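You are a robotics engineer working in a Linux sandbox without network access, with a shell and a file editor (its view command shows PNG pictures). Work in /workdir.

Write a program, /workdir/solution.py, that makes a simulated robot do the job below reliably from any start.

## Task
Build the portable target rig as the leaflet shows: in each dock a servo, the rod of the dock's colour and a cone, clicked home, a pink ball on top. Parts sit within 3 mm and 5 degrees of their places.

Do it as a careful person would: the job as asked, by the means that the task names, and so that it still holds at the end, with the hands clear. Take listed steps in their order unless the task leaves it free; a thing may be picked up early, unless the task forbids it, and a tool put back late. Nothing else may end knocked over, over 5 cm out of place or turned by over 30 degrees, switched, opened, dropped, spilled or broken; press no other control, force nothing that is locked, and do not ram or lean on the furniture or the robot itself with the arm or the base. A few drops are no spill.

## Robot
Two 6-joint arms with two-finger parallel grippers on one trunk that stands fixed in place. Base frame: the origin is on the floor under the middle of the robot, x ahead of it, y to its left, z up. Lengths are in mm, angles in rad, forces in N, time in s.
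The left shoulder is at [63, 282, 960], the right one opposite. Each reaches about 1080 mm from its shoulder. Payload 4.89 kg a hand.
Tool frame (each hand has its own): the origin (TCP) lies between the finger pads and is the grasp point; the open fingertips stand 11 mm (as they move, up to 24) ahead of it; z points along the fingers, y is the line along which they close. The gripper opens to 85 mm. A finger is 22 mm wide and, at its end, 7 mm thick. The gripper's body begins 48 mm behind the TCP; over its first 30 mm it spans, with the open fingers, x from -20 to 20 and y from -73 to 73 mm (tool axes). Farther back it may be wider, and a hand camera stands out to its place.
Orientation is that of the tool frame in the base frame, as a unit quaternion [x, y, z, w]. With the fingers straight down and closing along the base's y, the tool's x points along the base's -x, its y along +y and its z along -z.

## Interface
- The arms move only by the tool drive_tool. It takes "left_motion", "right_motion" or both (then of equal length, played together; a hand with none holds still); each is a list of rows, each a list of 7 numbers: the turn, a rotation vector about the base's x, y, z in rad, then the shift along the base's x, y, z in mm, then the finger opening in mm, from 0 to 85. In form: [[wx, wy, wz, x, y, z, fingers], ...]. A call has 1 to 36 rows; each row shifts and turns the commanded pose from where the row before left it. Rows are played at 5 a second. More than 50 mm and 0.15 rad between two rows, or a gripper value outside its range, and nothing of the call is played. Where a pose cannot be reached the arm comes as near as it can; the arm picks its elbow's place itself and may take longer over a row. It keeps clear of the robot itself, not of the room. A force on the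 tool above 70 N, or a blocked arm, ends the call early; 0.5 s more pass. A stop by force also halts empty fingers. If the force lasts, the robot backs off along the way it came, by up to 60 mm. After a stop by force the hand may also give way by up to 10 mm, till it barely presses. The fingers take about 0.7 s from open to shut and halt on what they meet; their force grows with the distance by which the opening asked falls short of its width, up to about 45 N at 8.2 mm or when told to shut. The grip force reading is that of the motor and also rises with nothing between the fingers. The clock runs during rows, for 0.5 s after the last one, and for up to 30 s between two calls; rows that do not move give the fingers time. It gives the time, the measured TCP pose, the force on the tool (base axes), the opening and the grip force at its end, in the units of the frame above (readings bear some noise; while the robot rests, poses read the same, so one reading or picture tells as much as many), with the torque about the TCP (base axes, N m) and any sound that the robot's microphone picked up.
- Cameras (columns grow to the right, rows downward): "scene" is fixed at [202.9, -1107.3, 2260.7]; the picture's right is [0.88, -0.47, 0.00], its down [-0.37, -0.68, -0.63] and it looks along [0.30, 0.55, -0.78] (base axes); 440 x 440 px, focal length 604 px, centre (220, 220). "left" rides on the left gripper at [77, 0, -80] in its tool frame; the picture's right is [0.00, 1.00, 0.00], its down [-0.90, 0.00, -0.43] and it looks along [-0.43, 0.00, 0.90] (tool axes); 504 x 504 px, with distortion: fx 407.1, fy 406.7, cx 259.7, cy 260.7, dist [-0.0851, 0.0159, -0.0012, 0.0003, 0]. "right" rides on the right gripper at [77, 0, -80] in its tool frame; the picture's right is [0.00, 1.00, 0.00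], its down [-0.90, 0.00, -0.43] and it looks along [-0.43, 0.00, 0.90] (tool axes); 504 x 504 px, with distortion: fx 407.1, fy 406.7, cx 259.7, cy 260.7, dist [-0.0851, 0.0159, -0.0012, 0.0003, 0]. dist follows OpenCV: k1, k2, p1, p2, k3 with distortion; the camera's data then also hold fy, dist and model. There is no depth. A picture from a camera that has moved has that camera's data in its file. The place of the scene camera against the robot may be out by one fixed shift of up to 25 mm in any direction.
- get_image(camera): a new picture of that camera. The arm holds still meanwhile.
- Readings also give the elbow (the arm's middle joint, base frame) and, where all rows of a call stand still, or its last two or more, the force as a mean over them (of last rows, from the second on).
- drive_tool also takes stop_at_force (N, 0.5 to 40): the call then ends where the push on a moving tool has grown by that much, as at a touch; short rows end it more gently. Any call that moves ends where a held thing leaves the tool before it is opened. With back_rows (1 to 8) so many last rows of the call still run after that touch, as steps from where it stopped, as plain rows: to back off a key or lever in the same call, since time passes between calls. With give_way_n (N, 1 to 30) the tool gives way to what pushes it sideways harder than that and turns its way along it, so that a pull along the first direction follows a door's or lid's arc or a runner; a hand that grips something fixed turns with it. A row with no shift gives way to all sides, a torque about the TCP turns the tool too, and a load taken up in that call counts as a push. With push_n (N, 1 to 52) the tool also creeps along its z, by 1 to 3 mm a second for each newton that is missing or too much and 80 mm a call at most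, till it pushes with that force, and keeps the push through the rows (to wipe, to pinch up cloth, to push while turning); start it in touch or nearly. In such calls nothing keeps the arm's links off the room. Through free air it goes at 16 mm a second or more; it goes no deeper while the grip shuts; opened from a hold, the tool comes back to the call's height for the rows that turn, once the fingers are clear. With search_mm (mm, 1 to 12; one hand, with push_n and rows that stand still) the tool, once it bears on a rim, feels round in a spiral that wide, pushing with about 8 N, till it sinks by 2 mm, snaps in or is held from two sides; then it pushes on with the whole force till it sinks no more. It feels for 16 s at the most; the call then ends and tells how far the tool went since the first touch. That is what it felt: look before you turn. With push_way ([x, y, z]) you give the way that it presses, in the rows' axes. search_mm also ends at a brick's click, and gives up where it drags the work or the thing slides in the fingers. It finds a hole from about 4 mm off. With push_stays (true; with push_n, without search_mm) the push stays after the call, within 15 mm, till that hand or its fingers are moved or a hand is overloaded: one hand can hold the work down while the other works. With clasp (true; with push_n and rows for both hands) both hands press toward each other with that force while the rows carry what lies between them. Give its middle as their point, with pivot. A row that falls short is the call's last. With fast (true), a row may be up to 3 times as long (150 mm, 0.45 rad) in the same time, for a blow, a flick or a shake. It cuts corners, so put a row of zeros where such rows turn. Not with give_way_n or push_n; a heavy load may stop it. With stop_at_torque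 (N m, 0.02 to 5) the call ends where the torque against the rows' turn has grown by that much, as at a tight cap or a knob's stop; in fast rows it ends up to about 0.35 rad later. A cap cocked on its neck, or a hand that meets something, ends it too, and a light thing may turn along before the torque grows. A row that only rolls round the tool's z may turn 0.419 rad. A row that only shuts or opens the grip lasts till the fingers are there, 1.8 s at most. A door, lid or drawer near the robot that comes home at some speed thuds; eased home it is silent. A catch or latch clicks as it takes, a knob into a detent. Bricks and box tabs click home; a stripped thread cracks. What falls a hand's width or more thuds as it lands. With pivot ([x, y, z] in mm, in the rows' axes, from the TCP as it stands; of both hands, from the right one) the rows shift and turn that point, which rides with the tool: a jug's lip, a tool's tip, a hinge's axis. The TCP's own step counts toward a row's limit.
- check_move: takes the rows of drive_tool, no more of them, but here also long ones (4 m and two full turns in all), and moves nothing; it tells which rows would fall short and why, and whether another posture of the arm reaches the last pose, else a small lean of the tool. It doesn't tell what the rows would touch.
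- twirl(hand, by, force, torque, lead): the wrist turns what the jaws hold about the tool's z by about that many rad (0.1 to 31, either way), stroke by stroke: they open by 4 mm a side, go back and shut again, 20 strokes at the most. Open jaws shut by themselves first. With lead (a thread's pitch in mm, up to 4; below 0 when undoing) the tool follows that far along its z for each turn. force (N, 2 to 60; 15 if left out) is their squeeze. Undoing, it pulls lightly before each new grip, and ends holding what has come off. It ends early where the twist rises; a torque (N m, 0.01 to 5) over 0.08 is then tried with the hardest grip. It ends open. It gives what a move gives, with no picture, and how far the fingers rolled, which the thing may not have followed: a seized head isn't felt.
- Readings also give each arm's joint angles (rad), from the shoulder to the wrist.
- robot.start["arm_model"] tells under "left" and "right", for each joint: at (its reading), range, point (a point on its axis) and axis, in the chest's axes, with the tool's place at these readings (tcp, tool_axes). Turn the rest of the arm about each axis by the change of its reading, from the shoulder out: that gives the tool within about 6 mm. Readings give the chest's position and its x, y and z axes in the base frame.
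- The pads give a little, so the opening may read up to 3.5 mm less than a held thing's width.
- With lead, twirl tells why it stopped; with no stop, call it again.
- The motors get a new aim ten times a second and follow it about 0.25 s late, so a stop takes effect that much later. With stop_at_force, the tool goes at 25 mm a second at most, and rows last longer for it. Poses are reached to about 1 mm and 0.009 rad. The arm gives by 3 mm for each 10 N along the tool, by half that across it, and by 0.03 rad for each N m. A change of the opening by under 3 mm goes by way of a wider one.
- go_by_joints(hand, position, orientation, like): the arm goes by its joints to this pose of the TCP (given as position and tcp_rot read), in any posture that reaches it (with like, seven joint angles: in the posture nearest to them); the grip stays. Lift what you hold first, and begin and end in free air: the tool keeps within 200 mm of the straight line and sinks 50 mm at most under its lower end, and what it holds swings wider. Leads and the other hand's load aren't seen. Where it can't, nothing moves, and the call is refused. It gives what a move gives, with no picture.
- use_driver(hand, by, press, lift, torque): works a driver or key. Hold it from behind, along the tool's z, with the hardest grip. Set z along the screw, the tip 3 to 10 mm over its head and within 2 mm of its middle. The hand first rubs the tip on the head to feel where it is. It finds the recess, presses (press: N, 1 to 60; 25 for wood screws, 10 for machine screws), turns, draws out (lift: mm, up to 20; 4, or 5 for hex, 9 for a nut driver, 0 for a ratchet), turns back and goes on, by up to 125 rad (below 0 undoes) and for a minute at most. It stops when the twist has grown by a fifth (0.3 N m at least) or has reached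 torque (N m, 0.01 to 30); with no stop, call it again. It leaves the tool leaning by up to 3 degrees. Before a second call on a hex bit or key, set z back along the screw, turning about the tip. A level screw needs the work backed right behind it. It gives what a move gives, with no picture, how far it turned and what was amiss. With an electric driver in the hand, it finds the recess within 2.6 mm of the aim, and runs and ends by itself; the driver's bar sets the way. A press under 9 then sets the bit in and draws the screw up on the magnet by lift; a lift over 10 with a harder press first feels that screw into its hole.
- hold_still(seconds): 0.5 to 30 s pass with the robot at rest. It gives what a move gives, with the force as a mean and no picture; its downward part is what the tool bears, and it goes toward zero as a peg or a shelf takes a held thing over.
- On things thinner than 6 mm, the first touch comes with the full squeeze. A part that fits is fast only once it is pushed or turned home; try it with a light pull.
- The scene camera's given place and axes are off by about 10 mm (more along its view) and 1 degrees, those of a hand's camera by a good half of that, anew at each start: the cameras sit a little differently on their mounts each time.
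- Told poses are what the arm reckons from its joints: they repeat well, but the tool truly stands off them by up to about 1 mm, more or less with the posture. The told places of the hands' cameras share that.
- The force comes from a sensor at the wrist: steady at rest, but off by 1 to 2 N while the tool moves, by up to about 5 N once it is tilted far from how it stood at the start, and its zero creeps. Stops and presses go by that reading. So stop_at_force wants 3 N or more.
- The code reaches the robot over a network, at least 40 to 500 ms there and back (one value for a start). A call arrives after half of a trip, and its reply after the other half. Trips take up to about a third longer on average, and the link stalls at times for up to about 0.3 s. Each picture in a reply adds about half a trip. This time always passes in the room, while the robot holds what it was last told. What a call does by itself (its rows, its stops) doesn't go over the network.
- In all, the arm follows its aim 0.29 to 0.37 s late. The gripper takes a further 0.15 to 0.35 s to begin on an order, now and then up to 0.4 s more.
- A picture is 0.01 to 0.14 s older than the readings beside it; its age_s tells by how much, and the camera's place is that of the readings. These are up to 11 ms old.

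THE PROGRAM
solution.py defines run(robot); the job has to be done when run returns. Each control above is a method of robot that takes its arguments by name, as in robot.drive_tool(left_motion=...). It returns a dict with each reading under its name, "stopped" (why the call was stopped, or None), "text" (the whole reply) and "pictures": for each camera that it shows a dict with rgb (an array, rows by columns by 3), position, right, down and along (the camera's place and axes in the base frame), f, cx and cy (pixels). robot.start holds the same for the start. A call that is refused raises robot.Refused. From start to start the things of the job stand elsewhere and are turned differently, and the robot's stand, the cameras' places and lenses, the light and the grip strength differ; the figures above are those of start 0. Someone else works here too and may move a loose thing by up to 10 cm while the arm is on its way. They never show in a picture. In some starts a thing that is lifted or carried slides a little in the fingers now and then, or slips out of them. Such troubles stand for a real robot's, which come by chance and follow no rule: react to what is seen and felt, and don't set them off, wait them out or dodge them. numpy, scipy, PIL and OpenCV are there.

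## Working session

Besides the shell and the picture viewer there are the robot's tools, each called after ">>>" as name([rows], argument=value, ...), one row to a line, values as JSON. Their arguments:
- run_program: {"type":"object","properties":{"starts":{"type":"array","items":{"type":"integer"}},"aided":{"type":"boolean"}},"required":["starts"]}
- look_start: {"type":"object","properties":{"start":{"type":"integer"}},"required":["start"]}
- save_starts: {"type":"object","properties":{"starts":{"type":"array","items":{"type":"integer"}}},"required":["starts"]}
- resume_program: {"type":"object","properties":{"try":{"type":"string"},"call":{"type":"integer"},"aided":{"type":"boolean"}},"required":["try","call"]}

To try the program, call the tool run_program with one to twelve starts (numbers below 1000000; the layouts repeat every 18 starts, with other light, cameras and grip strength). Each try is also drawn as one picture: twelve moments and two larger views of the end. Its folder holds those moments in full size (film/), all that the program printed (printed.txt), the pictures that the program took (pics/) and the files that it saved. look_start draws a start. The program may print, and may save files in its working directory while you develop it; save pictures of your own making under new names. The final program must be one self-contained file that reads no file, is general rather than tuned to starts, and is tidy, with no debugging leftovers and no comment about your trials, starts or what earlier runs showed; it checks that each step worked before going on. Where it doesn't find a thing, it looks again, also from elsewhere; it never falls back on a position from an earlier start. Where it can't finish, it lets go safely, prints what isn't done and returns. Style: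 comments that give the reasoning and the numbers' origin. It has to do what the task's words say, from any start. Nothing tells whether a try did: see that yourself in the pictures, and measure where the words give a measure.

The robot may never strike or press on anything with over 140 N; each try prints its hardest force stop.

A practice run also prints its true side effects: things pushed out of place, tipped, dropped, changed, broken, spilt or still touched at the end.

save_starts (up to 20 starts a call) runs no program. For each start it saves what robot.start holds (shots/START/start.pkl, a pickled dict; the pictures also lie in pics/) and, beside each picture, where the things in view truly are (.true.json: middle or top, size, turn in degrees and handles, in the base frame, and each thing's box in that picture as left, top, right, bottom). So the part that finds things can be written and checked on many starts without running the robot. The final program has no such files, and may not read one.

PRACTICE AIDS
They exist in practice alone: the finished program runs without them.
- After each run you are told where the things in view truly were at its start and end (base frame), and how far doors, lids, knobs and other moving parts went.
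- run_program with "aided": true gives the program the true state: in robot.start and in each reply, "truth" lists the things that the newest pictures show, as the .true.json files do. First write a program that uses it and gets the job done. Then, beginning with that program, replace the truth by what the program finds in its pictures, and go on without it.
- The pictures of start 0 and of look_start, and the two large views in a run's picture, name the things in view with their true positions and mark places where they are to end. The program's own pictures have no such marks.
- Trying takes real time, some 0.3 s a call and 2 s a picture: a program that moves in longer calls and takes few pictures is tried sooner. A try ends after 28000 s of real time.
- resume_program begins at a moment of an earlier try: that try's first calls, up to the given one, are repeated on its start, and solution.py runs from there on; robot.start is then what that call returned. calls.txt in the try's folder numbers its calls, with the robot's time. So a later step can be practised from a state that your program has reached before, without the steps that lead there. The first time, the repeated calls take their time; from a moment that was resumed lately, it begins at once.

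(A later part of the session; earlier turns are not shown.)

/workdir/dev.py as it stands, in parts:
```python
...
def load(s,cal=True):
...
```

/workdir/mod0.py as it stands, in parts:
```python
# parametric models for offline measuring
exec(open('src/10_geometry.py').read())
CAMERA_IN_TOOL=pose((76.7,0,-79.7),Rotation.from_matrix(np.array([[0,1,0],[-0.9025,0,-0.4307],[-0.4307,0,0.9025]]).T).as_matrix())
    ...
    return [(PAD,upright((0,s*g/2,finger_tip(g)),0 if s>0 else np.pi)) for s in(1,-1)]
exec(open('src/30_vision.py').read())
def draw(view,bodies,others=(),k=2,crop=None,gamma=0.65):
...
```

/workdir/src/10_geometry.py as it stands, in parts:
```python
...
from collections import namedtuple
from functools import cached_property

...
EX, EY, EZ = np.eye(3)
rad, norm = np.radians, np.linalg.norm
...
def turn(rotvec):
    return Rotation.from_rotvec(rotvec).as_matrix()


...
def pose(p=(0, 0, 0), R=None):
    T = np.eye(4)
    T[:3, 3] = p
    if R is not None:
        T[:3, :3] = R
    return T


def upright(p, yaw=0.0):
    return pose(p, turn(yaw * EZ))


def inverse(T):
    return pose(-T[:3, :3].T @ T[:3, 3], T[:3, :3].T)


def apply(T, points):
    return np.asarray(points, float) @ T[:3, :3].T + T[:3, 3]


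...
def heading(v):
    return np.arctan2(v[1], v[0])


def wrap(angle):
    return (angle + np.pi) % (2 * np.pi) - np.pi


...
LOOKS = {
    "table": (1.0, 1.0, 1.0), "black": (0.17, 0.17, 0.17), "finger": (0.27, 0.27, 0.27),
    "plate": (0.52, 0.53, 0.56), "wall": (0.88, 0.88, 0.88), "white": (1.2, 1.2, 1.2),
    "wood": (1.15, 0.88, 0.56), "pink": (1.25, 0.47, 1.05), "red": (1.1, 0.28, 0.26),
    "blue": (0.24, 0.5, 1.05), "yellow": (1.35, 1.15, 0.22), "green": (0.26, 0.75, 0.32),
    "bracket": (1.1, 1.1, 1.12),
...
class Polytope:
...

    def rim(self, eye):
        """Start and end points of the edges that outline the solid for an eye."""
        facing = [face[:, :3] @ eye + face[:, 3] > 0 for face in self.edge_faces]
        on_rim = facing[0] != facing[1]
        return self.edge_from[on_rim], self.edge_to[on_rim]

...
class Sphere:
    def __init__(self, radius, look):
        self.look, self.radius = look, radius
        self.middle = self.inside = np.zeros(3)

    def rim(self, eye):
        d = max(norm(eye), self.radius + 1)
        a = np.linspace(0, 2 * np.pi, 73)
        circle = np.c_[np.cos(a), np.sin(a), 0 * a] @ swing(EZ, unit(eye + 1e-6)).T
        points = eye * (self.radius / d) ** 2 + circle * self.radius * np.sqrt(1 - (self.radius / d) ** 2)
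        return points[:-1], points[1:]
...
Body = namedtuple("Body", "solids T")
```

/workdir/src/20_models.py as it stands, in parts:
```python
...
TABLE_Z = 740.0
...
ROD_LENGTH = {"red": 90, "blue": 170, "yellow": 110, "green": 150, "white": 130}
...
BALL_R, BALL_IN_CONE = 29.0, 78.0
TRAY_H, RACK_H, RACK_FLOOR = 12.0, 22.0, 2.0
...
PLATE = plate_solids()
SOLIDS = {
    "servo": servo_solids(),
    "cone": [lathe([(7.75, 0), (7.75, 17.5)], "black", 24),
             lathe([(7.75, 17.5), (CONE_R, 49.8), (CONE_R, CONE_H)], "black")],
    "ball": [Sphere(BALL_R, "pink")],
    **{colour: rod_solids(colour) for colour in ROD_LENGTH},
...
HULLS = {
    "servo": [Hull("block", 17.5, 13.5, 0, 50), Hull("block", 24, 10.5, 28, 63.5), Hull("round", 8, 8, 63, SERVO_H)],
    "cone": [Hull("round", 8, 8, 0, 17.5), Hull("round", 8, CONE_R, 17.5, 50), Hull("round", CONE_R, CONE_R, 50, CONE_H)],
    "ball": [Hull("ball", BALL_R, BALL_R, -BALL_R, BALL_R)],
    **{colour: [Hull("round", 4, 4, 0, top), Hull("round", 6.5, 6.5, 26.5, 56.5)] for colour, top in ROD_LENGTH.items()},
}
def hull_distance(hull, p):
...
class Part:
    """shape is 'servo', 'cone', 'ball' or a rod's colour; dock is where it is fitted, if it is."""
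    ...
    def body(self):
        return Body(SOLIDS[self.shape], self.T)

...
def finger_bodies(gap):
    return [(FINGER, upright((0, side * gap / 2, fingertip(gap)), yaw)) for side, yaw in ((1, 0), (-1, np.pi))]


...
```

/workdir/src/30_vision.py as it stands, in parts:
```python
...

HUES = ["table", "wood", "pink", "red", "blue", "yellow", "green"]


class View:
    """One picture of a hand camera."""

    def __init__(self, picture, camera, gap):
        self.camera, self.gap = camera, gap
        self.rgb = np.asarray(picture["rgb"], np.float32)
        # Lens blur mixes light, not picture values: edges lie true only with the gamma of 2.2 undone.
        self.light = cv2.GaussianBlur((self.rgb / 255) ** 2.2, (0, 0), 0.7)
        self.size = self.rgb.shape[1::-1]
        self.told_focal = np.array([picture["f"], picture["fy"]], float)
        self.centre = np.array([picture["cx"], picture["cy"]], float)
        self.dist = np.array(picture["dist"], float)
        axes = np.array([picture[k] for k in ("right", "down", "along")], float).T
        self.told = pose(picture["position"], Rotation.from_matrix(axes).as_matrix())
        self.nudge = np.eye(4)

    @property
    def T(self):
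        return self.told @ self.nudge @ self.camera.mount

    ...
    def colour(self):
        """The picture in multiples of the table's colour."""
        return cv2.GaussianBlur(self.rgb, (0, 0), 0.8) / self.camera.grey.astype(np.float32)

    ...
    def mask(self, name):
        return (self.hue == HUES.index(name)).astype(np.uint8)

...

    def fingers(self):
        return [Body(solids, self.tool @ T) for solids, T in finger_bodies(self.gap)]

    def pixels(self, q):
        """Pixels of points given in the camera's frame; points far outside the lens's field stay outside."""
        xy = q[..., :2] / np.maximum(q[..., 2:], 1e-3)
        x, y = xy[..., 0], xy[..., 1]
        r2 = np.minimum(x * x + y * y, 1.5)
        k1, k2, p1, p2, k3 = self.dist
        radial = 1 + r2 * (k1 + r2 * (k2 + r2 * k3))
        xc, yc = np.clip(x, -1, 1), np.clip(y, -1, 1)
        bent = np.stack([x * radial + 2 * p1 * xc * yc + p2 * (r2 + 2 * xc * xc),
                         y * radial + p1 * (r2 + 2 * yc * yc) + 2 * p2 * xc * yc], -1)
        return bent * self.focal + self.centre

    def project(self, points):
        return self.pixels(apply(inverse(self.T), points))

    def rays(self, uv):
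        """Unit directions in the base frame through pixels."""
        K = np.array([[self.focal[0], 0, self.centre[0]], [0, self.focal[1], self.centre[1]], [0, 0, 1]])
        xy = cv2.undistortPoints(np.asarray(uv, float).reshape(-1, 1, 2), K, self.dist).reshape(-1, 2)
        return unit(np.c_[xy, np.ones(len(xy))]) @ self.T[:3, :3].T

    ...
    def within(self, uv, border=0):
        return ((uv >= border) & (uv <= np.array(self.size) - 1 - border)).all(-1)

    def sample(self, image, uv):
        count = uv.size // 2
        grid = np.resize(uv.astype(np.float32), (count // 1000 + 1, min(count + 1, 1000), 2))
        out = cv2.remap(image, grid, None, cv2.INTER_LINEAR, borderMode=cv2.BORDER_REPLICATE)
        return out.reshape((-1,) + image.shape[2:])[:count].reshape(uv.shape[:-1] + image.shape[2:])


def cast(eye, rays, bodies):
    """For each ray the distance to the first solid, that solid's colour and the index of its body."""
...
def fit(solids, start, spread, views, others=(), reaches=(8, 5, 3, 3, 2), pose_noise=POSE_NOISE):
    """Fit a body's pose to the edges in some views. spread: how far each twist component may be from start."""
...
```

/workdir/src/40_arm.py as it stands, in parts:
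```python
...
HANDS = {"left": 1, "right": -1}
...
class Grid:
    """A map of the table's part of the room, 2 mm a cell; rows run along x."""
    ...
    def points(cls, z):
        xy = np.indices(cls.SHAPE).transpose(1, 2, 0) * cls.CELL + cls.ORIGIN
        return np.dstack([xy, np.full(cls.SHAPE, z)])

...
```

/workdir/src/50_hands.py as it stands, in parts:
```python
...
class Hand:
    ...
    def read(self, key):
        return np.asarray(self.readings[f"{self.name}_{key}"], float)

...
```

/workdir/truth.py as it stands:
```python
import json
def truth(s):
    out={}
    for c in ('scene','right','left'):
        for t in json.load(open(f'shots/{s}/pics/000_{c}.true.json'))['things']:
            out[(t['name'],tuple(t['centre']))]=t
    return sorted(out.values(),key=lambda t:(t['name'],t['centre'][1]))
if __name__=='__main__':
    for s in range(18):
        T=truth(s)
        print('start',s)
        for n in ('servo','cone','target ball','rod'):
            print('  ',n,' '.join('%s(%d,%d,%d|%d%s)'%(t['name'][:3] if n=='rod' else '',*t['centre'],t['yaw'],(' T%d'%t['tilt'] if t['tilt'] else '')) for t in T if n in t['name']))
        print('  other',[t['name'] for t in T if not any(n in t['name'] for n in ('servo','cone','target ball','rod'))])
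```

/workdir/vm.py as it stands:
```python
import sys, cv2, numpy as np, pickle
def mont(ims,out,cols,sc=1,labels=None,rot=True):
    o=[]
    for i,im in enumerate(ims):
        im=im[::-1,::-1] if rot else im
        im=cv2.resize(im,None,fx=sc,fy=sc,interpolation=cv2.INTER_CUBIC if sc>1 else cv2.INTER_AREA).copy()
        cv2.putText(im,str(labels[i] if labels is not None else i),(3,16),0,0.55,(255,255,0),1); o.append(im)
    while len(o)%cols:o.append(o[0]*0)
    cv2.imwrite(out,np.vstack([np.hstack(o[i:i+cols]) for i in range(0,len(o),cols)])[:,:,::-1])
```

View /workdir/v/a.png

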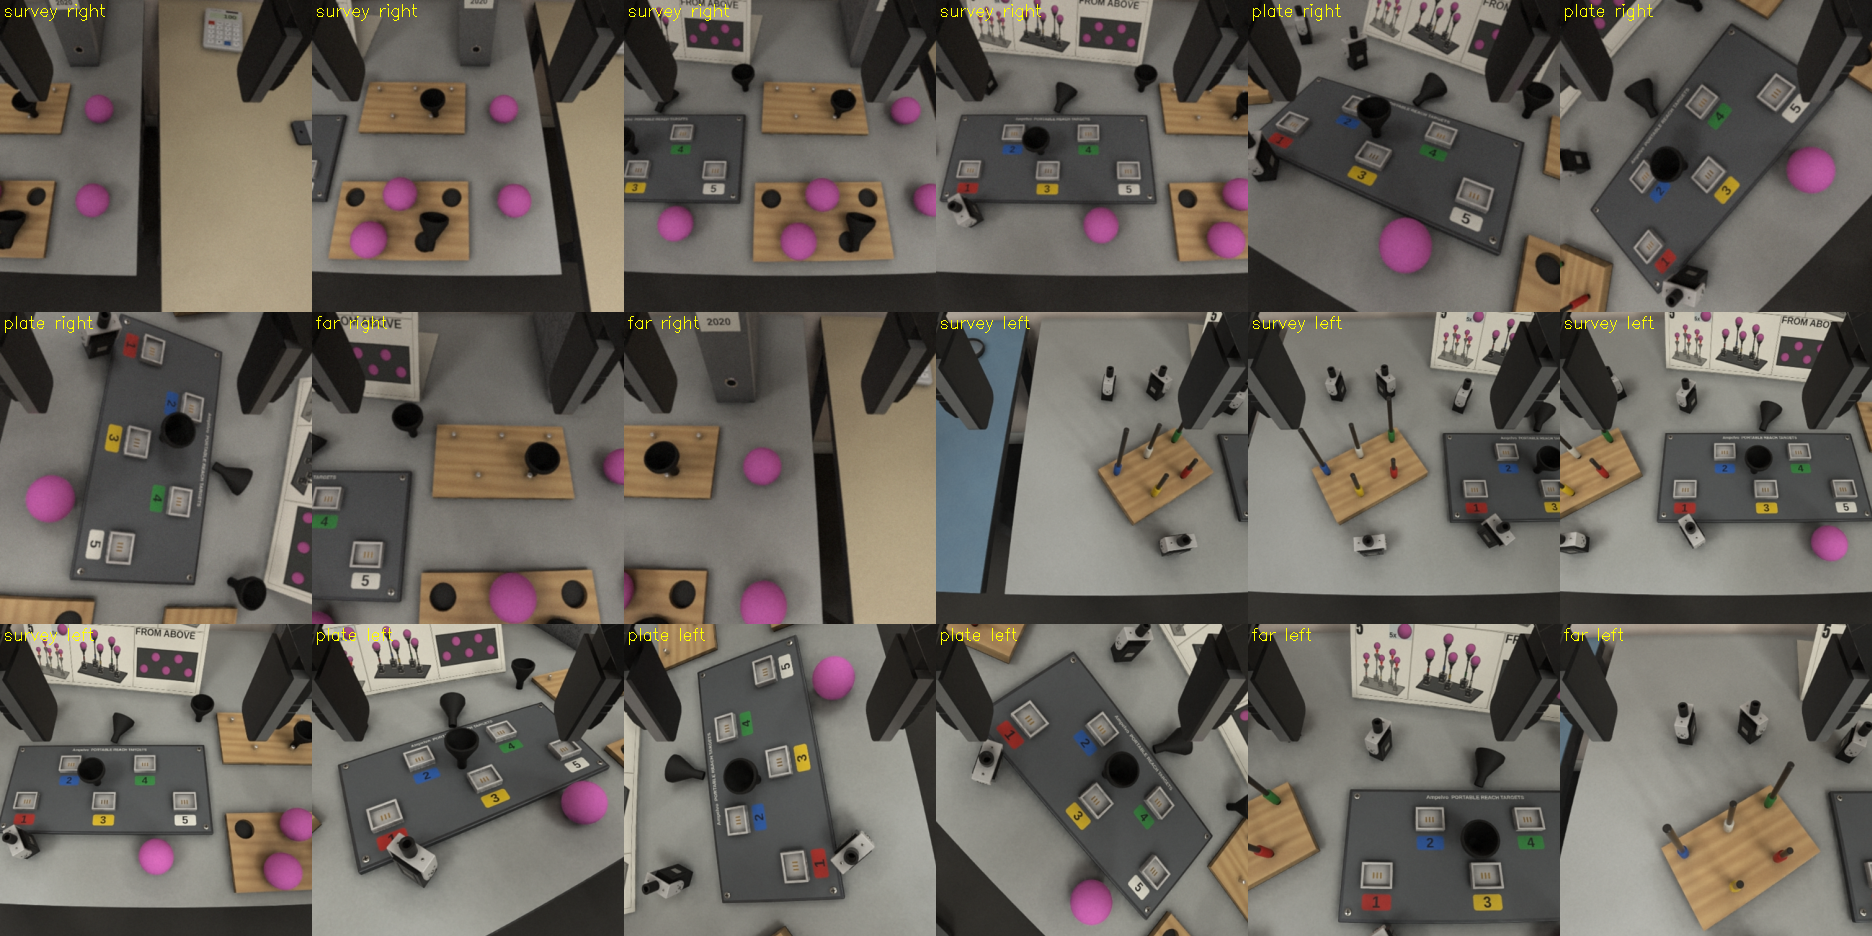

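```bash
cd /workdir && cat > t.py <<'EOF'
from dev import *
ims=[];lab=[]
for s in range(18):
    V,P=load(s); out=[]
    for h in HANDS:
        acc={}
        for v in [v for v in V if v.hand==h]:
            uv=np.mgrid[0:504:3,0:504:3].reshape(2,-1).T.astype(float)
            B=[Body(PLATE,P)]
            for t in truth(s):
                if 'servo' in t['name']: B.append(Body(SOLIDS['servo'],upright((*t['centre'][:2],740),rad(t['yaw']))))
                if 'cone' in t['name'] and not t['tilt']: B.append(Body(SOLIDS['cone'],upright(np.array(t['centre'])-(0,0,29))))
                if 'rod' in t['name']: c=t['name'].split()[0]; B.append(Body(SOLIDS[c],upright((*t['centre'][:2],742))))
            B+=v.fingers()
            d,c,o=cast(v.T[:3,3],v.rays(uv),B); b=v.sample(v.colour,uv).mean(1)
            for n,k in (('black','black'),('plate','plate'),('br','bracket'),('fing','finger')):
                m=(norm(c-LOOKS[k],axis=1)<1e-3).reshape(168,168).astype(np.uint8); m=cv2.erode(m,np.ones((2,2))).ravel()>0
                acc.setdefault(n,[]).append(b[m])
        out.append(' '.join(f'{n}{np.percentile(np.concatenate(a),p)}' for (n,a),p in zip(acc.items(),([50,75,90],[5,15,50],[15,50],[50])))) 
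    print(s,*out,sep=' | ')
for s,i in ((5,2),(5,10),(1,2),(16,2),(9,11),(13,4),(7,3),(4,2)):
    V,P=load(s); b=V[i].colour.mean(2); ims.append(cv2.applyColorMap(np.clip(b*400,0,255).astype(np.uint8),cv2.COLORMAP_JET)[:,:,::-1]); lab.append(s)
mont(ims,'v/a.png',4,0.8,labels=lab)
EOF
python3 t.py
```

```text
0 | black[0.19 0.29 0.38] plate[0.38 0.47 0.56] br[0.89 1.15] fing[0.23] | black[0.1  0.17 0.24] plate[0.41 0.53 0.62] br[0.87 1.2 ] fing[0.26]Traceback (most recent call last):
  File "/workdir/t.py", line 19, in <module>
    out.append(' '.join(f'{n}{np.percentile(np.concatenate(a),p)}' for (n,a),p in zip(acc.items(),([50,75,90],[5,15,50],[15,50],[50]))))
               ~~~~~~~~^^^^^^^^^^^^^^^^^^^^^^^^^^^^^^^^^^^^^^^^^^^^^^^^^^^^^^^^^^^^^^^^^^^^^^^^^^^^^^^^^^^^^^^^^^^^^^^^^^^^^^^^^^^^^^^^
  File "/workdir/t.py", line 19, in <genexpr>
    out.append(' '.join(f'{n}{np.percentile(np.concatenate(a),p)}' for (n,a),p in zip(acc.items(),([50,75,90],[5,15,50],[15,50],[50]))))
                              ~~~~~~~~~~~~~^^^^^^^^^^^^^^^^^^^^^
    return _quantile_unchecked(
        a, q, axis, out, overwrite_input, method, keepdims, weights)
    return _ureduce(a,
                    func=_quantile_ureduce_func,
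    ...<5 lines>...
                    overwrite_input=overwrite_input,
                    method=method)
    r = func(a, **kwargs)
    result = _quantile(arr,
                       quantiles=q,
    ...<2 lines>...
                       out=out,
                       weights=wgt)
    slices_having_nans = np.isnan(arr[-1, ...])
                                  ~~~^^^^^^^^^
IndexError: index -1 is out of bounds for axis 0 with size 0
```

View /workdir/v/a.png

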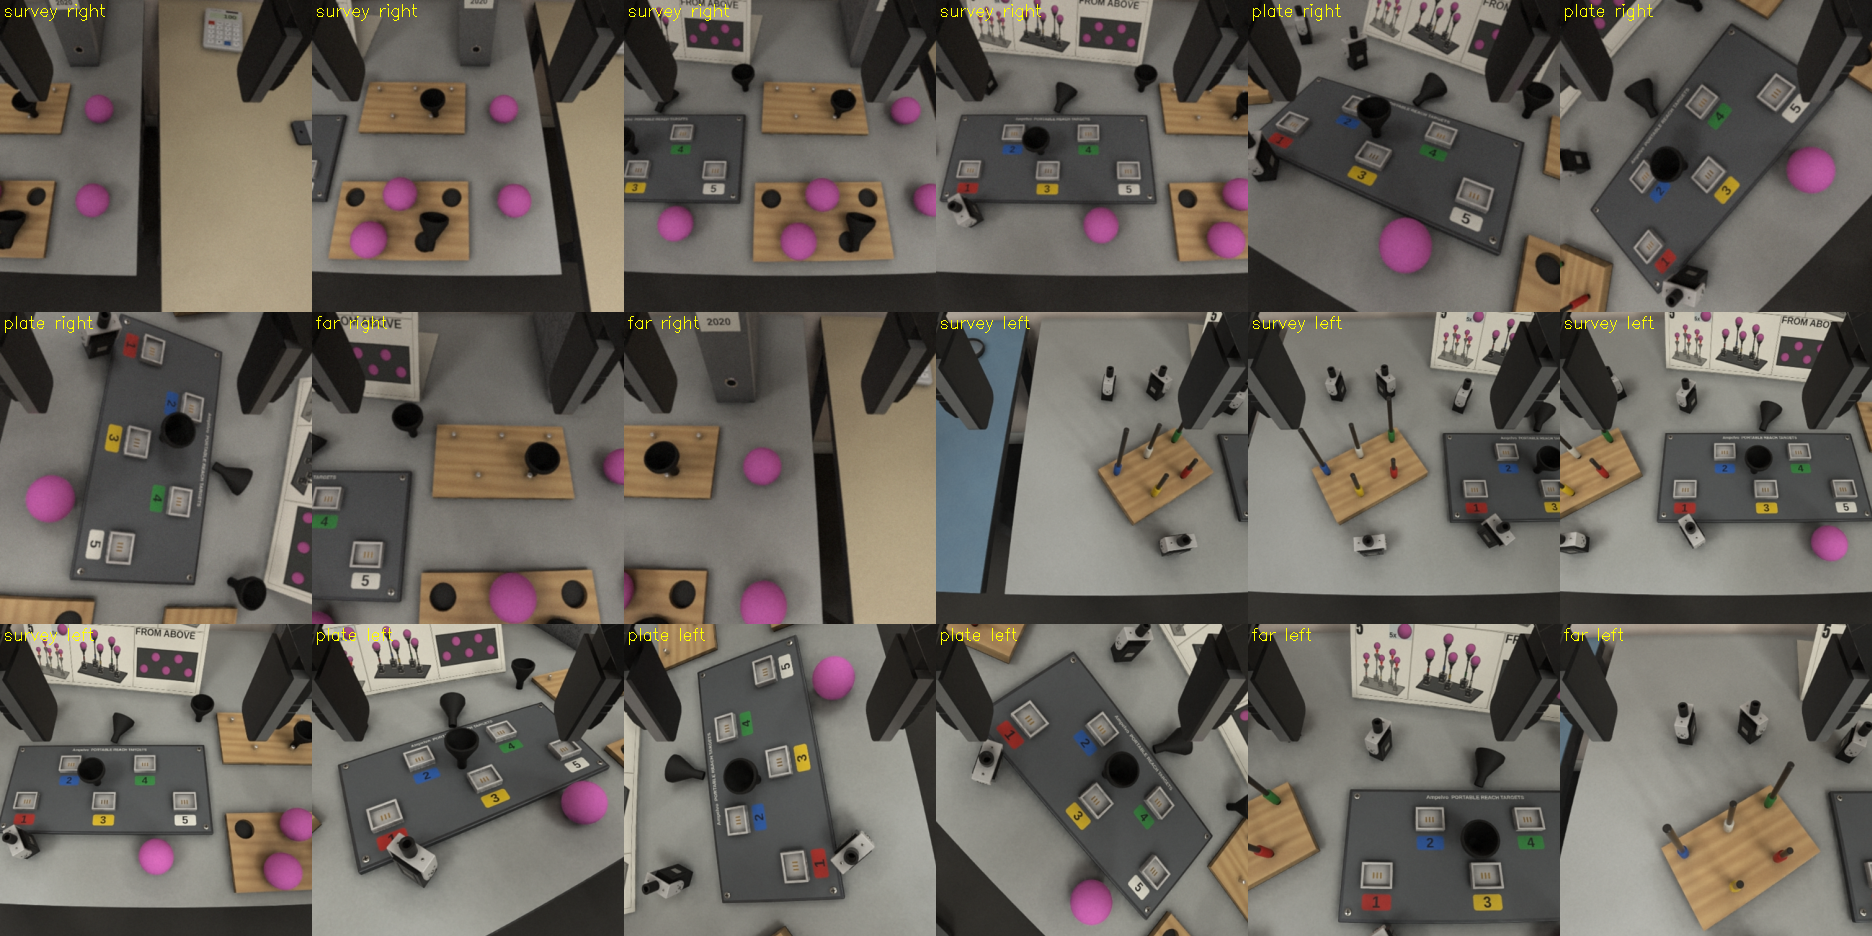

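```bash
cd /workdir && sed -i 's/np.percentile(np.concatenate(a),p)/np.percentile(np.concatenate(a+[[0]]),p)/; s/for s in range(18):/for s in range(0,18,2):/' t.py && python3 t.py
```

```text
0 | black[0.19 0.29 0.38] plate[0.38 0.47 0.56] br[0.89 1.15] fing[0.23] | black[0.1  0.17 0.24] plate[0.41 0.53 0.62] br[0.87 1.2 ] fing[0.26]
2 | black[0.15 0.25 0.33] plate[0.36 0.42 0.5 ] br[0.86 1.09] fing[0.23] | black[0.12 0.2  0.29] plate[0.49 0.59 0.67] br[1.09 1.36] fing[0.29]
4 | black[0.22 0.34 0.5 ] plate[0.45 0.52 0.59] br[0.81 1.06] fing[0.27] | black[0.1  0.15 0.22] plate[0.45 0.53 0.6 ] br[0.83 0.98] fing[0.26]
6 | black[0.17 0.27 0.4 ] plate[0.41 0.48 0.55] br[0.86 1.08] fing[0.28] | black[0.12 0.19 0.26] plate[0.47 0.56 0.64] br[1.04 1.25] fing[0.28]
8 | black[0.19 0.33 0.48] plate[0.39 0.5  0.59] br[0.9  1.15] fing[0.28] | black[0.13 0.2  0.28] plate[0.24 0.51 0.63] br[0.84 1.01] fing[0.3]
10 | black[0.21 0.28 0.4 ] plate[0.37 0.45 0.52] br[0.83 1.08] fing[0.24] | black[0.08 0.15 0.23] plate[0.45 0.53 0.6 ] br[1.01 1.16] fing[0.29]
12 | black[0.13 0.22 0.33] plate[0.35 0.42 0.51] br[0.78 1.03] fing[0.24] | black[0.1  0.17 0.24] plate[0.45 0.52 0.59] br[0.89 1.1 ] fing[0.24]
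14 | black[0.16 0.23 0.31] plate[0.32 0.44 0.54] br[0.72 0.99] fing[0.26] | black[0.11 0.15 0.22] plate[0.32 0.49 0.62] br[0.79 0.96] fing[0.28]
16 | black[0.17 0.27 0.45] plate[0.35 0.4  0.5 ] br[0.7  1.03] fing[0.24] | black[0.09 0.14 0.24] plate[0.43 0.52 0.6 ] br[0.67 0.76] fing[0.25]
```

View /workdir/v/a.png

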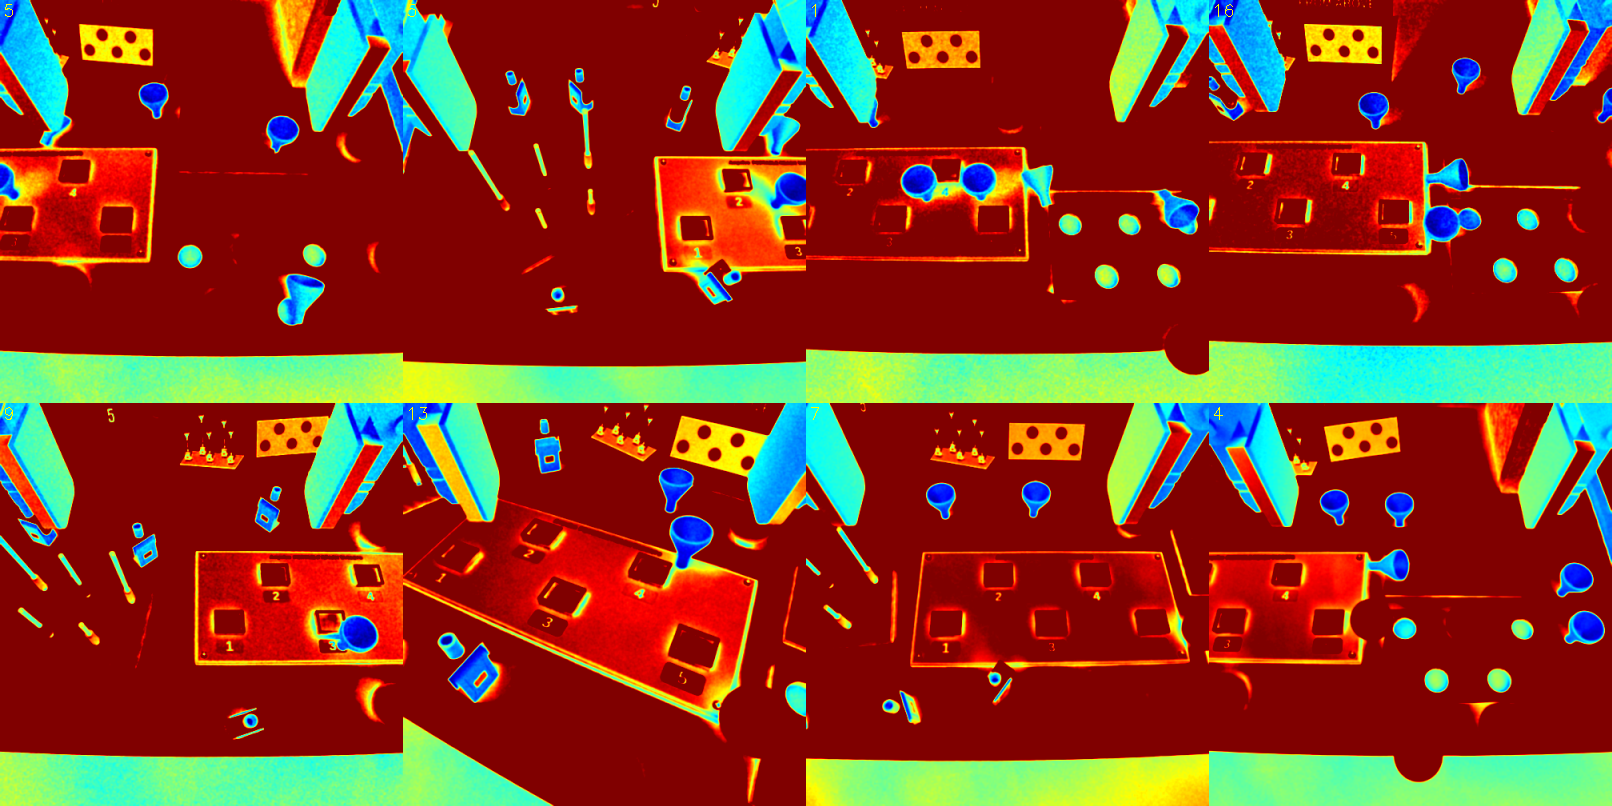

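```bash
cd /workdir && python3 - <<'EOF'
p='src/30_vision.py'; s=open(p).read()
s=s.replace('''    def fingers(self):
        return [Body(solids, self.tool @ T) for solids, T in finger_bodies(self.gap)]
''','''    def fingers(self):
        return [Body(solids, self.tool @ T) for solids, T in finger_bodies(self.gap)]

    def covered(self, bodies):
        """A coarse mask of the pixels that show these bodies."""
        uv = np.mgrid[0:self.size[1]:4, 0:self.size[0]:4][::-1].transpose(1, 2, 0) + 1.5
        hit = cast(self.T[:3, 3], self.rays(uv), bodies)[2].reshape(uv.shape[:2]) >= 0
        return cv2.resize(hit.astype(np.float32), self.size)

    @cached_property
    def open(self):
        """Where the picture shows the room and not the fingers."""
        return cv2.erode((self.covered(self.fingers()) < 0.1).astype(np.uint8), np.ones((9, 9)))
''')
open(p,'w').write(s)
EOF
cat > t.py <<'EOF'
from dev import *
ims=[]
for s in range(18):
    V,P=load(s); G=Grid.points(745.)[::2,::2]; A=[]
    for v in V:
        uv=v.project(G); c=v.sample(v.colour,uv); c[~(v.within(uv,2)&(v.sample(v.open,uv)>0))]=np.nan; A.append(c)
    m=np.nan_to_num(np.nanmedian(A,0)); im=np.clip(m*160,0,255).astype(np.uint8).copy()
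    im[(1060-540)//4,::2]=(255,0,0); im[(1100-540)//4,::4]=(0,0,255)
    for t in truth(s): cv2.circle(im,(int((t['centre'][1]+780)/4),int((t['centre'][0]-540)/4)),1,(0,255,0),-1)
    ims.append(im)
mont(ims,'v/a.png',3,1.5)
EOF
python3 -W ignore t.py
```

```text
(no output)
```

View /workdir/v/a.png

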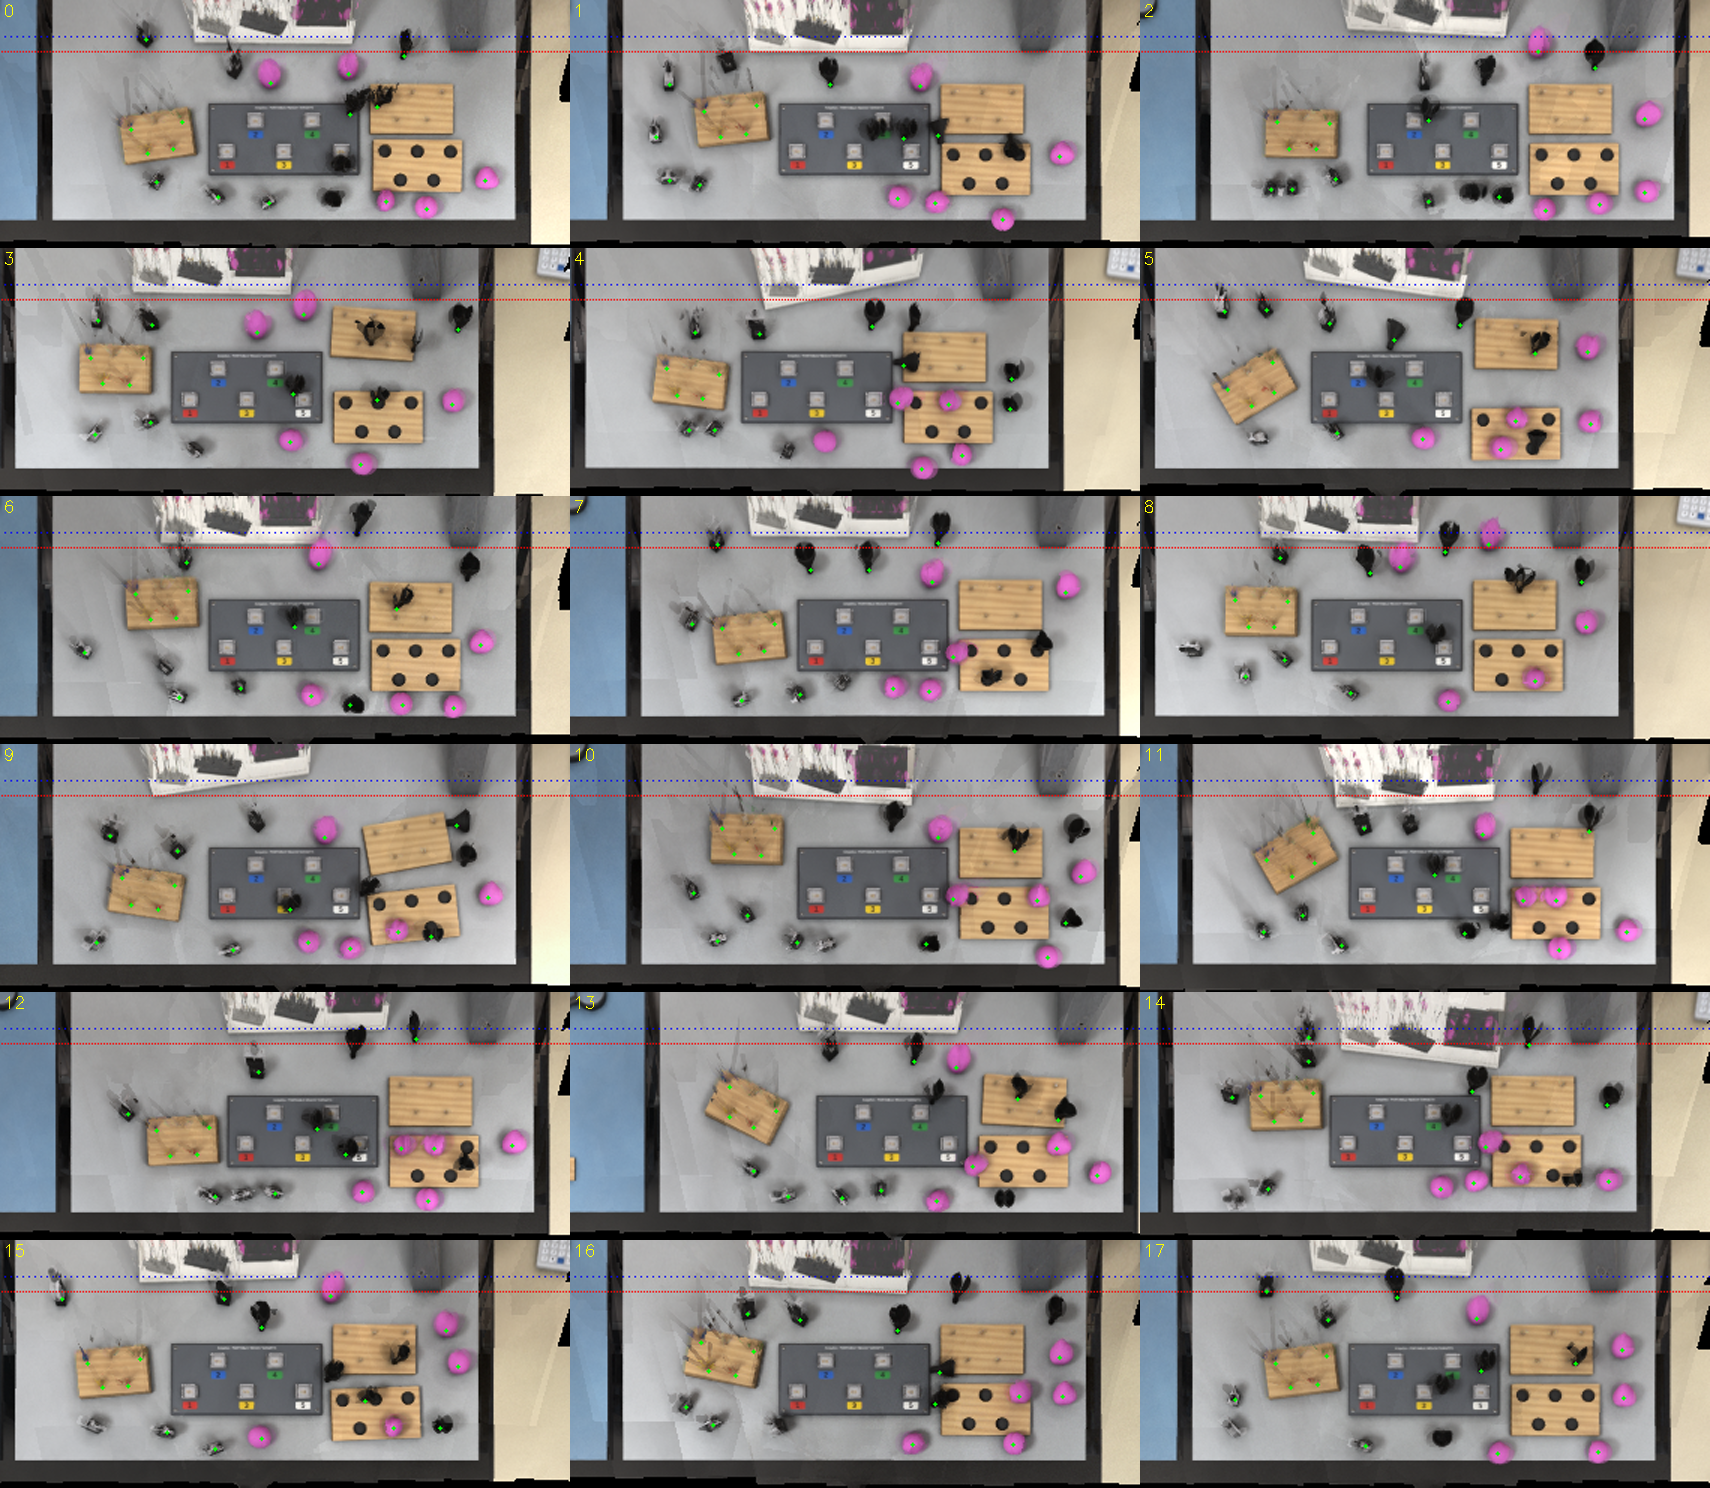

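```bash
cd /workdir && python3 - <<'EOF'
p='src/10_geometry.py'; s=open(p).read()
s=s.replace('''    def rim(self, eye):
        """Start and end points of the edges that outline the solid for an eye."""''','''    def depth(self, points):
        return -(points @ self.planes[:, :3].T + self.planes[:, 3]).max(1)

    def rim(self, eye):
        """Start and end points of the edges that outline the solid for an eye."""''')
s=s.replace('''        self.middle = self.inside = np.zeros(3)

''','''        self.middle = self.inside = np.zeros(3)
        self.corners = radius * np.array(list(itertools.product((-1, 1), repeat=3)))

    def depth(self, points):
        return self.radius - norm(points, axis=1)

''')
open(p,'w').write(s)
EOF
cat > src/60_finding.py <<'EOF'


# ---------------------------------------------------------------------------
# Finding the parts
# ---------------------------------------------------------------------------
SIGNS = ["black"] + HUES[2:]
PART_COUNT = {"servo": 5, "cone": 5, "ball": 5, **dict.fromkeys(ROD_LENGTH, 1)}


def signs(view, plate):
    """For each pixel how much it looks like each of SIGNS. Black is under 40 % of what would show without it."""
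    ground = 1 - 0.4 * view.covered([Body(PLATE[:1], plate)])
    black = np.clip((0.62 - view.colour.max(2) / ground) / 0.22, 0, 1) * (view.hue == 0)
    return np.dstack([black] + [view.mask(name) for name in SIGNS[1:]]).astype(np.float32)


class Votes:
    """For each cell of a block of space: the share of the pictures that show each of SIGNS in its direction."""

    CELL = 4.0

    def __init__(self, views, plate, low, high):
        self.low = np.array([*low, TABLE_Z + 2])
        self.shape = (np.array([*high, TABLE_Z + 110] - self.low) // self.CELL).astype(int)
        cells = np.indices(self.shape).reshape(3, -1).T * self.CELL + self.low
        total, count = np.zeros((len(cells), len(SIGNS)), np.float32), np.zeros(len(cells), np.float32)
        for view in views:
            uv = view.project(cells)
            seen = np.flatnonzero(view.within(uv))
            u, v = np.rint(uv[seen]).astype(int).T
            free = view.open[v, u] > 0
            total[seen[free]] += signs(view, plate)[v[free], u[free]]
            count[seen[free]] += 1
        # What only one picture shows cannot be placed.
        self.share = (total * (count > 1)[:, None] / np.maximum(count, 1)[:, None]).reshape(*self.shape, -1)

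    def read(self, points, sign):
        cell = np.clip(np.rint((points - self.low) / self.CELL).astype(int), 0, self.shape - 1)
        return self.share[cell[..., 0], cell[..., 1], cell[..., 2], sign]


def part_distance(shape, points):
    return np.min([hull_distance(hull, points) for hull in HULLS[shape]], 0)


@cache
def probes(shape):
    """Points in a part and in a shell round it, with the sign that each is read for and its weight."""
    random = np.random.default_rng(0)
    corners = np.vstack([solid.corners for solid in SOLIDS[shape]])
    cloud = random.uniform(corners.min(0) - 12, corners.max(0) + 12, (40000, 3))
    # A rod's foot may be hidden in the rack.
    marked = [solid for solid in SOLIDS[shape][shape in ROD_LENGTH:] if solid.look in SIGNS]
    points = [cloud[solid.depth(cloud) > 2.5][:20] for solid in marked]
    sign = [np.full(len(p), SIGNS.index(solid.look)) for p, solid in zip(points, marked)]
    weights = [np.full(len(p), 1 / len(p) / len(marked)) for p in points]
    shell = cloud[np.abs(part_distance(shape, cloud) - 9) < 2][:80]
    return (np.vstack(points + [shell]), np.concatenate(sign + [np.full(len(shell), sign[-1][0])]),
            np.concatenate(weights + [np.full(len(shell), -1 / len(shell))]))


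def rest_turns(shape):
    """The ways in which a part can come to rest."""
    def round_z(R, count, span=2 * np.pi):
        return [turn(span * k / count * EZ) @ R for k in range(count)]

    if shape == "ball":
        return [np.eye(3)]
    if shape == "cone":
        return [np.eye(3), turn(np.pi * EX)] + round_z(turn(rad(68) * EX), 18)
    if shape == "servo":
        return round_z(np.eye(3), 8, np.pi) + round_z(turn(rad(90) * EX), 18) + round_z(turn(rad(80) * EY), 18)
    return [np.eye(3)] + round_z(turn(rad(90) * EX), 72)


def lowest(shape, T):
    if shape == "ball":
        return T[2, 3] - BALL_R
    return min(apply(T, solid.corners)[:, 2].min() for solid in SOLIDS[shape])


def proposals(votes, shape):
    """(score, pose) where the votes fill a resting part and leave the shell round it empty."""
    points, sign, weights = probes(shape)
    anchor = {"servo": 73, "cone": 42, "ball": 0}.get(shape, 72) * EZ
    cells = np.argwhere(votes.share[..., sign[-1]] > 0.55) * votes.CELL + votes.low
    found = []
    for R in rest_turns(shape):
        origins = cells - R @ anchor
        above_table = origins[:, 2] + lowest(shape, pose(R=R)) - TABLE_Z
        origins = origins[(above_table > -4) & (above_table < RACK_H + 3)]
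        scores = votes.read(origins[:, None] + points @ R.T, sign) @ weights
        while len(scores) and scores.max() > 0.25:
            best = scores.argmax()
            found.append((scores[best], pose(origins[best], R)))
            scores[norm(origins - origins[best], axis=1) < 25] = 0
    return found


def filling(part, views, others, plate):
    """Of the pixels that should show the part's black or coloured faces, the share that do."""
    right = total = 0.0
    corners = apply(part.T, np.vstack([solid.corners for solid in SOLIDS[part.shape]]))
    for view in views:
        uv = np.clip(view.project(corners), 0, np.array(view.size) - 1)
        uv = np.stack(np.meshgrid(*np.linspace(uv.min(0), uv.max(0), 24).T), -1).reshape(-1, 2)
        uv = uv[view.sample(view.open, uv) > 0]
        if len(uv):
            _, colour, owner = cast(view.T[:3, 3], view.rays(uv), [part.body] + others)
            u, v = np.rint(uv).astype(int).T
            shown = view.signs(plate)[v, u]
            for index, name in enumerate(SIGNS):
                expected = (owner == 0) & (norm(colour - LOOKS[name], axis=1) < 0.01)
                right, total = right + shown[expected, index].sum(), total + expected.sum()
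    return right / max(total, 1)


def overlap(a, b):
    """Whether two parts would have to share space."""
    inside = probes(a.shape)[0][probes(a.shape)[2] > 0]
    return (part_distance(b.shape, apply(inverse(b.T) @ a.T, inside)) < 2).mean() > 0.12


def views_of(point, views, most):
    """The nearest views that show a point."""
    shown = [view for view in views if view.shows(point)]
    return sorted(shown, key=lambda view: norm(view.T[:3, 3] - point))[:most]


def find_parts(views, plate, known=(), low=(585, -760), high=(1170, 720)):
    """The parts that the views show in a piece of the table, other than the known ones."""
    votes = Votes(views, plate, low, high)
    wanted = {shape: count - sum(part.shape == shape for part in known) for shape, count in PART_COUNT.items()}
    queue = sorted(((score, Part(shape, T)) for shape in wanted if wanted[shape] > 0
                    for score, T in proposals(votes, shape)), key=lambda entry: -entry[0])
    tried, results = [], []
    for score, guess in queue:
        sure = list(known) + [part for merit, part in results if merit > 0.7]
        near = [other for other in tried if norm(other.middle - guess.middle) < 30]
        if (any(overlap(guess, part) for part in sure) or len(near) >= 6 or len(tried) >= 90
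                or sum(part.shape == guess.shape for part in sure) >= PART_COUNT[guess.shape]
                or sum(other.shape == guess.shape for other in near) >= 3):
            continue
        tried.append(guess)
        seen_by = views_of(guess.middle, views, 7)
        others = [Body(PLATE, plate)] + [part.body for part in sure if norm(part.middle - guess.middle) < 200]
        spread = np.r_[[1e-4 if guess.kind == "ball" else 0.2] * 3, [6] * 3]
        result = fit(guess.body.solids, guess.T, spread, seen_by, others, (6, 5, 4, 3, 2, 2))
        part = Part(guess.shape, result.T)
        fill = filling(part, seen_by, others, plate)
        part.dbg = (score, result.quality, fill, len(seen_by))
        if len(seen_by) > 1:
            results.append((result.quality * fill, part))
    found = []
    for merit, part in sorted(results, key=lambda entry: -entry[0]):
        if merit > 0.3 and wanted[part.shape] > 0 and not any(overlap(part, other) for other in [*known, *found]):
            wanted[part.shape] -= 1
            found.append(part)
    find_parts.results = results
    return found
EOF
python3 - <<'EOF'
p='/workdir/src/10_geometry.py'; s=open(p).read()
s=s.replace("import cached_property","import cache, cached_property"); open(p,'w').write(s)
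p='/workdir/src/60_finding.py'; s=open(p).read()
a=s.index('def signs('); b=s.index('class Votes')
s=s[:a]+s[b:]
s=s.replace('SIGNS = ["black"] + HUES[2:]\n','').replace("signs(view, plate)","view.signs(plate)")
open(p,'w').write(s)
p='/workdir/src/30_vision.py'; s=open(p).read()
s=s.replace('"yellow", "green"]\n\n\nclass View','"yellow", "green"]\nSIGNS = ["black"] + HUES[2:]\n\n\nclass View')
s=s.replace("        self.nudge = np.eye(4)\n","        self.nudge, self.known_signs = np.eye(4), None\n")
s=s.replace('''    def pixels(self, q):''','''    def shows(self, point):
        uv = self.project(point)
        return bool(self.within(uv, 10) and self.open[int(uv[1]), int(uv[0])])

    def signs(self, plate):
        """How much each pixel looks like each of SIGNS. Black is under 40 % of what would show without it."""
        if self.known_signs is None:
            behind = 1 - 0.4 * self.covered([Body(PLATE[:1], plate)])
            black = np.clip((0.62 - self.colour.max(2) / behind) / 0.22, 0, 1) * (self.hue == 0)
            self.known_signs = np.dstack([black] + [self.mask(name) for name in SIGNS[1:]]).astype(np.float16)
        return self.known_signs

    def pixels(self, q):''')
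open(p,'w').write(s)
EOF
sed -i 's/shown\[expected, index\].sum()/shown[expected, index].sum(dtype=float)/' src/60_finding.py
cat > td.py <<'EOF'
from dev import *
from multiprocessing import Pool
def one(s):
    V,P=load(s); t=time.time(); F=find_parts(V,P); t=time.time()-t
    T=truth(s); out=[]; errs=[]
    for tr in T:
        k='rod' if 'rod' in tr['name'] else 'servo' if 'servo' in tr['name'] else 'cone' if 'cone' in tr['name'] else 'ball'
        c=[p for p in F if p.kind==k and (k!='rod' or p.shape in tr['name'])]
        p=min(c,key=lambda p:norm(p.middle-tr['centre'])) if c else None
        if p is None or norm(p.middle-tr['centre'])>3 or (k!='ball' and abs(np.degrees(p.lean)-tr['tilt'])>4): out.append(f"  BAD {tr['name']} {tr['centre']} T{tr['tilt']} {None if p is None else (p.middle,np.degrees(p.lean),np.array(p.dbg))}")
        else: errs.append(p.middle-tr['centre'])
        if k=='servo' and p and abs(wrap(2*(heading(p.T[:3,0])-rad(tr['yaw'])))/2)>rad(3): out.append(f'  yaw {np.degrees(wrap(2*(heading(p.T[:3,0])-rad(tr["yaw"])))/2):.1f}')
    worst={k:min((p.dbg[1]*p.dbg[2] for p in F if p.kind==k),default=0) for k in('servo','rod','cone','ball')}
    rej=[(m,p) for m,p in find_parts.results if p not in F]
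    pickle.dump([(p.shape,p.T) for p in F],open(f'cache/parts{s}.pkl','wb'))
    return f"{s} n={len(F)} fits={len(find_parts.results)} {t:.0f}s maxerr {np.abs(errs).max(0)} worst {np.array(list(worst.values()))} bestrej {[(round(float(m),2),p.shape) for m,p in sorted(rej,key=lambda e:-e[0])[:2]]} leans {[(p.shape,int(np.degrees(p.lean))) for p in F if p.lean>0.05]}"+''.join('\n'+o for o in out)
if __name__=='__main__':
    with Pool(2) as pool:
        for r in pool.imap(one,[int(a) for a in sys.argv[1:]] or range(18)): print(r,flush=True)
EOF
python3 td.py 0 1 5 9
```

```text
0 n=11 fits=66 131s maxerr [2.11 0.93 2.31] worst [0.   0.35 0.92 0.93] bestrej [(0.51, 'white'), (0.51, 'white')] leans [('white', 94)]
  BAD ball cone [1049.0, -338.0, 769.0] T0 (array([ 746.9 , -160.26,  778.63]), np.float64(0.1519910448999026), array([0.66, 0.97, 0.95, 7.  ]))
  BAD ball cone [912.0, -268.0, 779.0] T0 (array([ 746.9 , -160.26,  778.63]), np.float64(0.1519910448999026), array([0.66, 0.97, 0.95, 7.  ]))
  BAD ball cone [893.0, -193.0, 779.0] T0 (array([ 746.9 , -160.26,  778.63]), np.float64(0.1519910448999026), array([0.66, 0.97, 0.95, 7.  ]))
  BAD target servo [657.0, 21.0, 782.0] T0 None
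  BAD target servo [673.0, 158.0, 782.0] T0 None
  BAD target servo [712.0, 320.0, 782.0] T0 None
  BAD target servo [1092.0, 350.0, 782.0] T0 None
  BAD yellow grip rod [791.0, 345.0, 797.0] T0 None
1 n=9 fits=67 129s maxerr [1.22 0.93 1.79] worst [0.76 0.39 0.   0.76] bestrej [(0.54, 'white'), (0.52, 'white')] leans [('white', 94)]
  BAD ball cone [839.0, -242.0, 759.0] T68 None
  BAD ball cone [829.0, -150.0, 779.0] T0 None
  BAD ball cone [974.0, 44.0, 769.0] T0 None
  BAD target ball [971.0, -193.0, 769.0] T62 (array([ 671.72, -135.23,  767.87]), np.float64(0.0), array([0.75, 0.99, 0.97, 7.  ]))
  BAD target servo [705.0, 395.0, 782.0] T0 (array([1021.11,  314.51,  783.76]), np.float64(0.93825897932485), array([0.7 , 0.85, 0.89, 3.  ]))
  yaw -41.6
  BAD target servo [974.0, 474.0, 782.0] T0 (array([1021.11,  314.51,  783.76]), np.float64(0.93825897932485), array([0.7 , 0.85, 0.89, 3.  ]))
  yaw -66.6
  BAD target servo [719.0, 475.0, 782.0] T0 (array([1021.11,  314.51,  783.76]), np.float64(0.93825897932485), array([0.7 , 0.85, 0.89, 3.  ]))
  yaw 23.4
  BAD target servo [834.0, 509.0, 782.0] T0 (array([1021.11,  314.51,  783.76]), np.float64(0.93825897932485), array([0.7 , 0.85, 0.89, 3.  ]))
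  yaw -70.6
  BAD yellow grip rod [835.0, 338.0, 797.0] T0 None
5 n=12 fits=82 111s maxerr [0.93 1.07 2.44] worst [0.   0.38 0.49 0.89] bestrej [(0.48, 'white'), (0.37, 'white')] leans [('cone', 62), ('white', 97)]
  BAD ball cone [993.0, -115.0, 769.0] T0 (array([1014.24, -115.11,  777.32]), np.float64(62.40746411341079), array([0.68, 0.55, 0.9 , 6.  ]))
  BAD ball cone [953.0, 62.0, 757.0] T71 (array([830.85,  98.5 , 778.43]), np.float64(0.06370217005910588), array([0.67, 0.97, 0.96, 7.  ]))
  BAD target servo [706.0, 212.0, 782.0] T0 None
  BAD target servo [996.0, 234.0, 782.0] T0 None
  BAD target servo [1034.0, 403.0, 782.0] T0 None
  BAD target servo [1030.0, 515.0, 782.0] T0 None
  BAD yellow grip rod [778.0, 441.0, 797.0] T0 None
9 n=9 fits=66 123s maxerr [0.72 1.32 1.76] worst [0.   0.38 0.91 0.93] bestrej [(0.53, 'white'), (0.46, 'white')] leans [('white', 92)]
  BAD ball cone [982.0, -479.0, 756.0] T71 (array([756.09, -34.53, 778.56]), np.float64(0.11765093911872082), array([0.68, 0.97, 0.93, 7.  ]))
  BAD ball cone [685.0, -410.0, 781.0] T0 (array([756.09, -34.53, 778.56]), np.float64(0.11765093911872082), array([0.68, 0.97, 0.93, 7.  ]))
  BAD target ball [949.0, -125.0, 769.0] T0 (array([669.19, -82.91, 768.05]), np.float64(0.0), array([0.76, 0.99, 0.97, 7.  ]))
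  BAD target servo [649.0, 117.0, 782.0] T0 None
  BAD target servo [912.0, 264.0, 782.0] T0 None
  BAD target servo [953.0, 444.0, 782.0] T0 None
  BAD target servo [668.0, 482.0, 782.0] T0 None
  BAD yellow grip rod [768.0, 388.0, 797.0] T0 None
```

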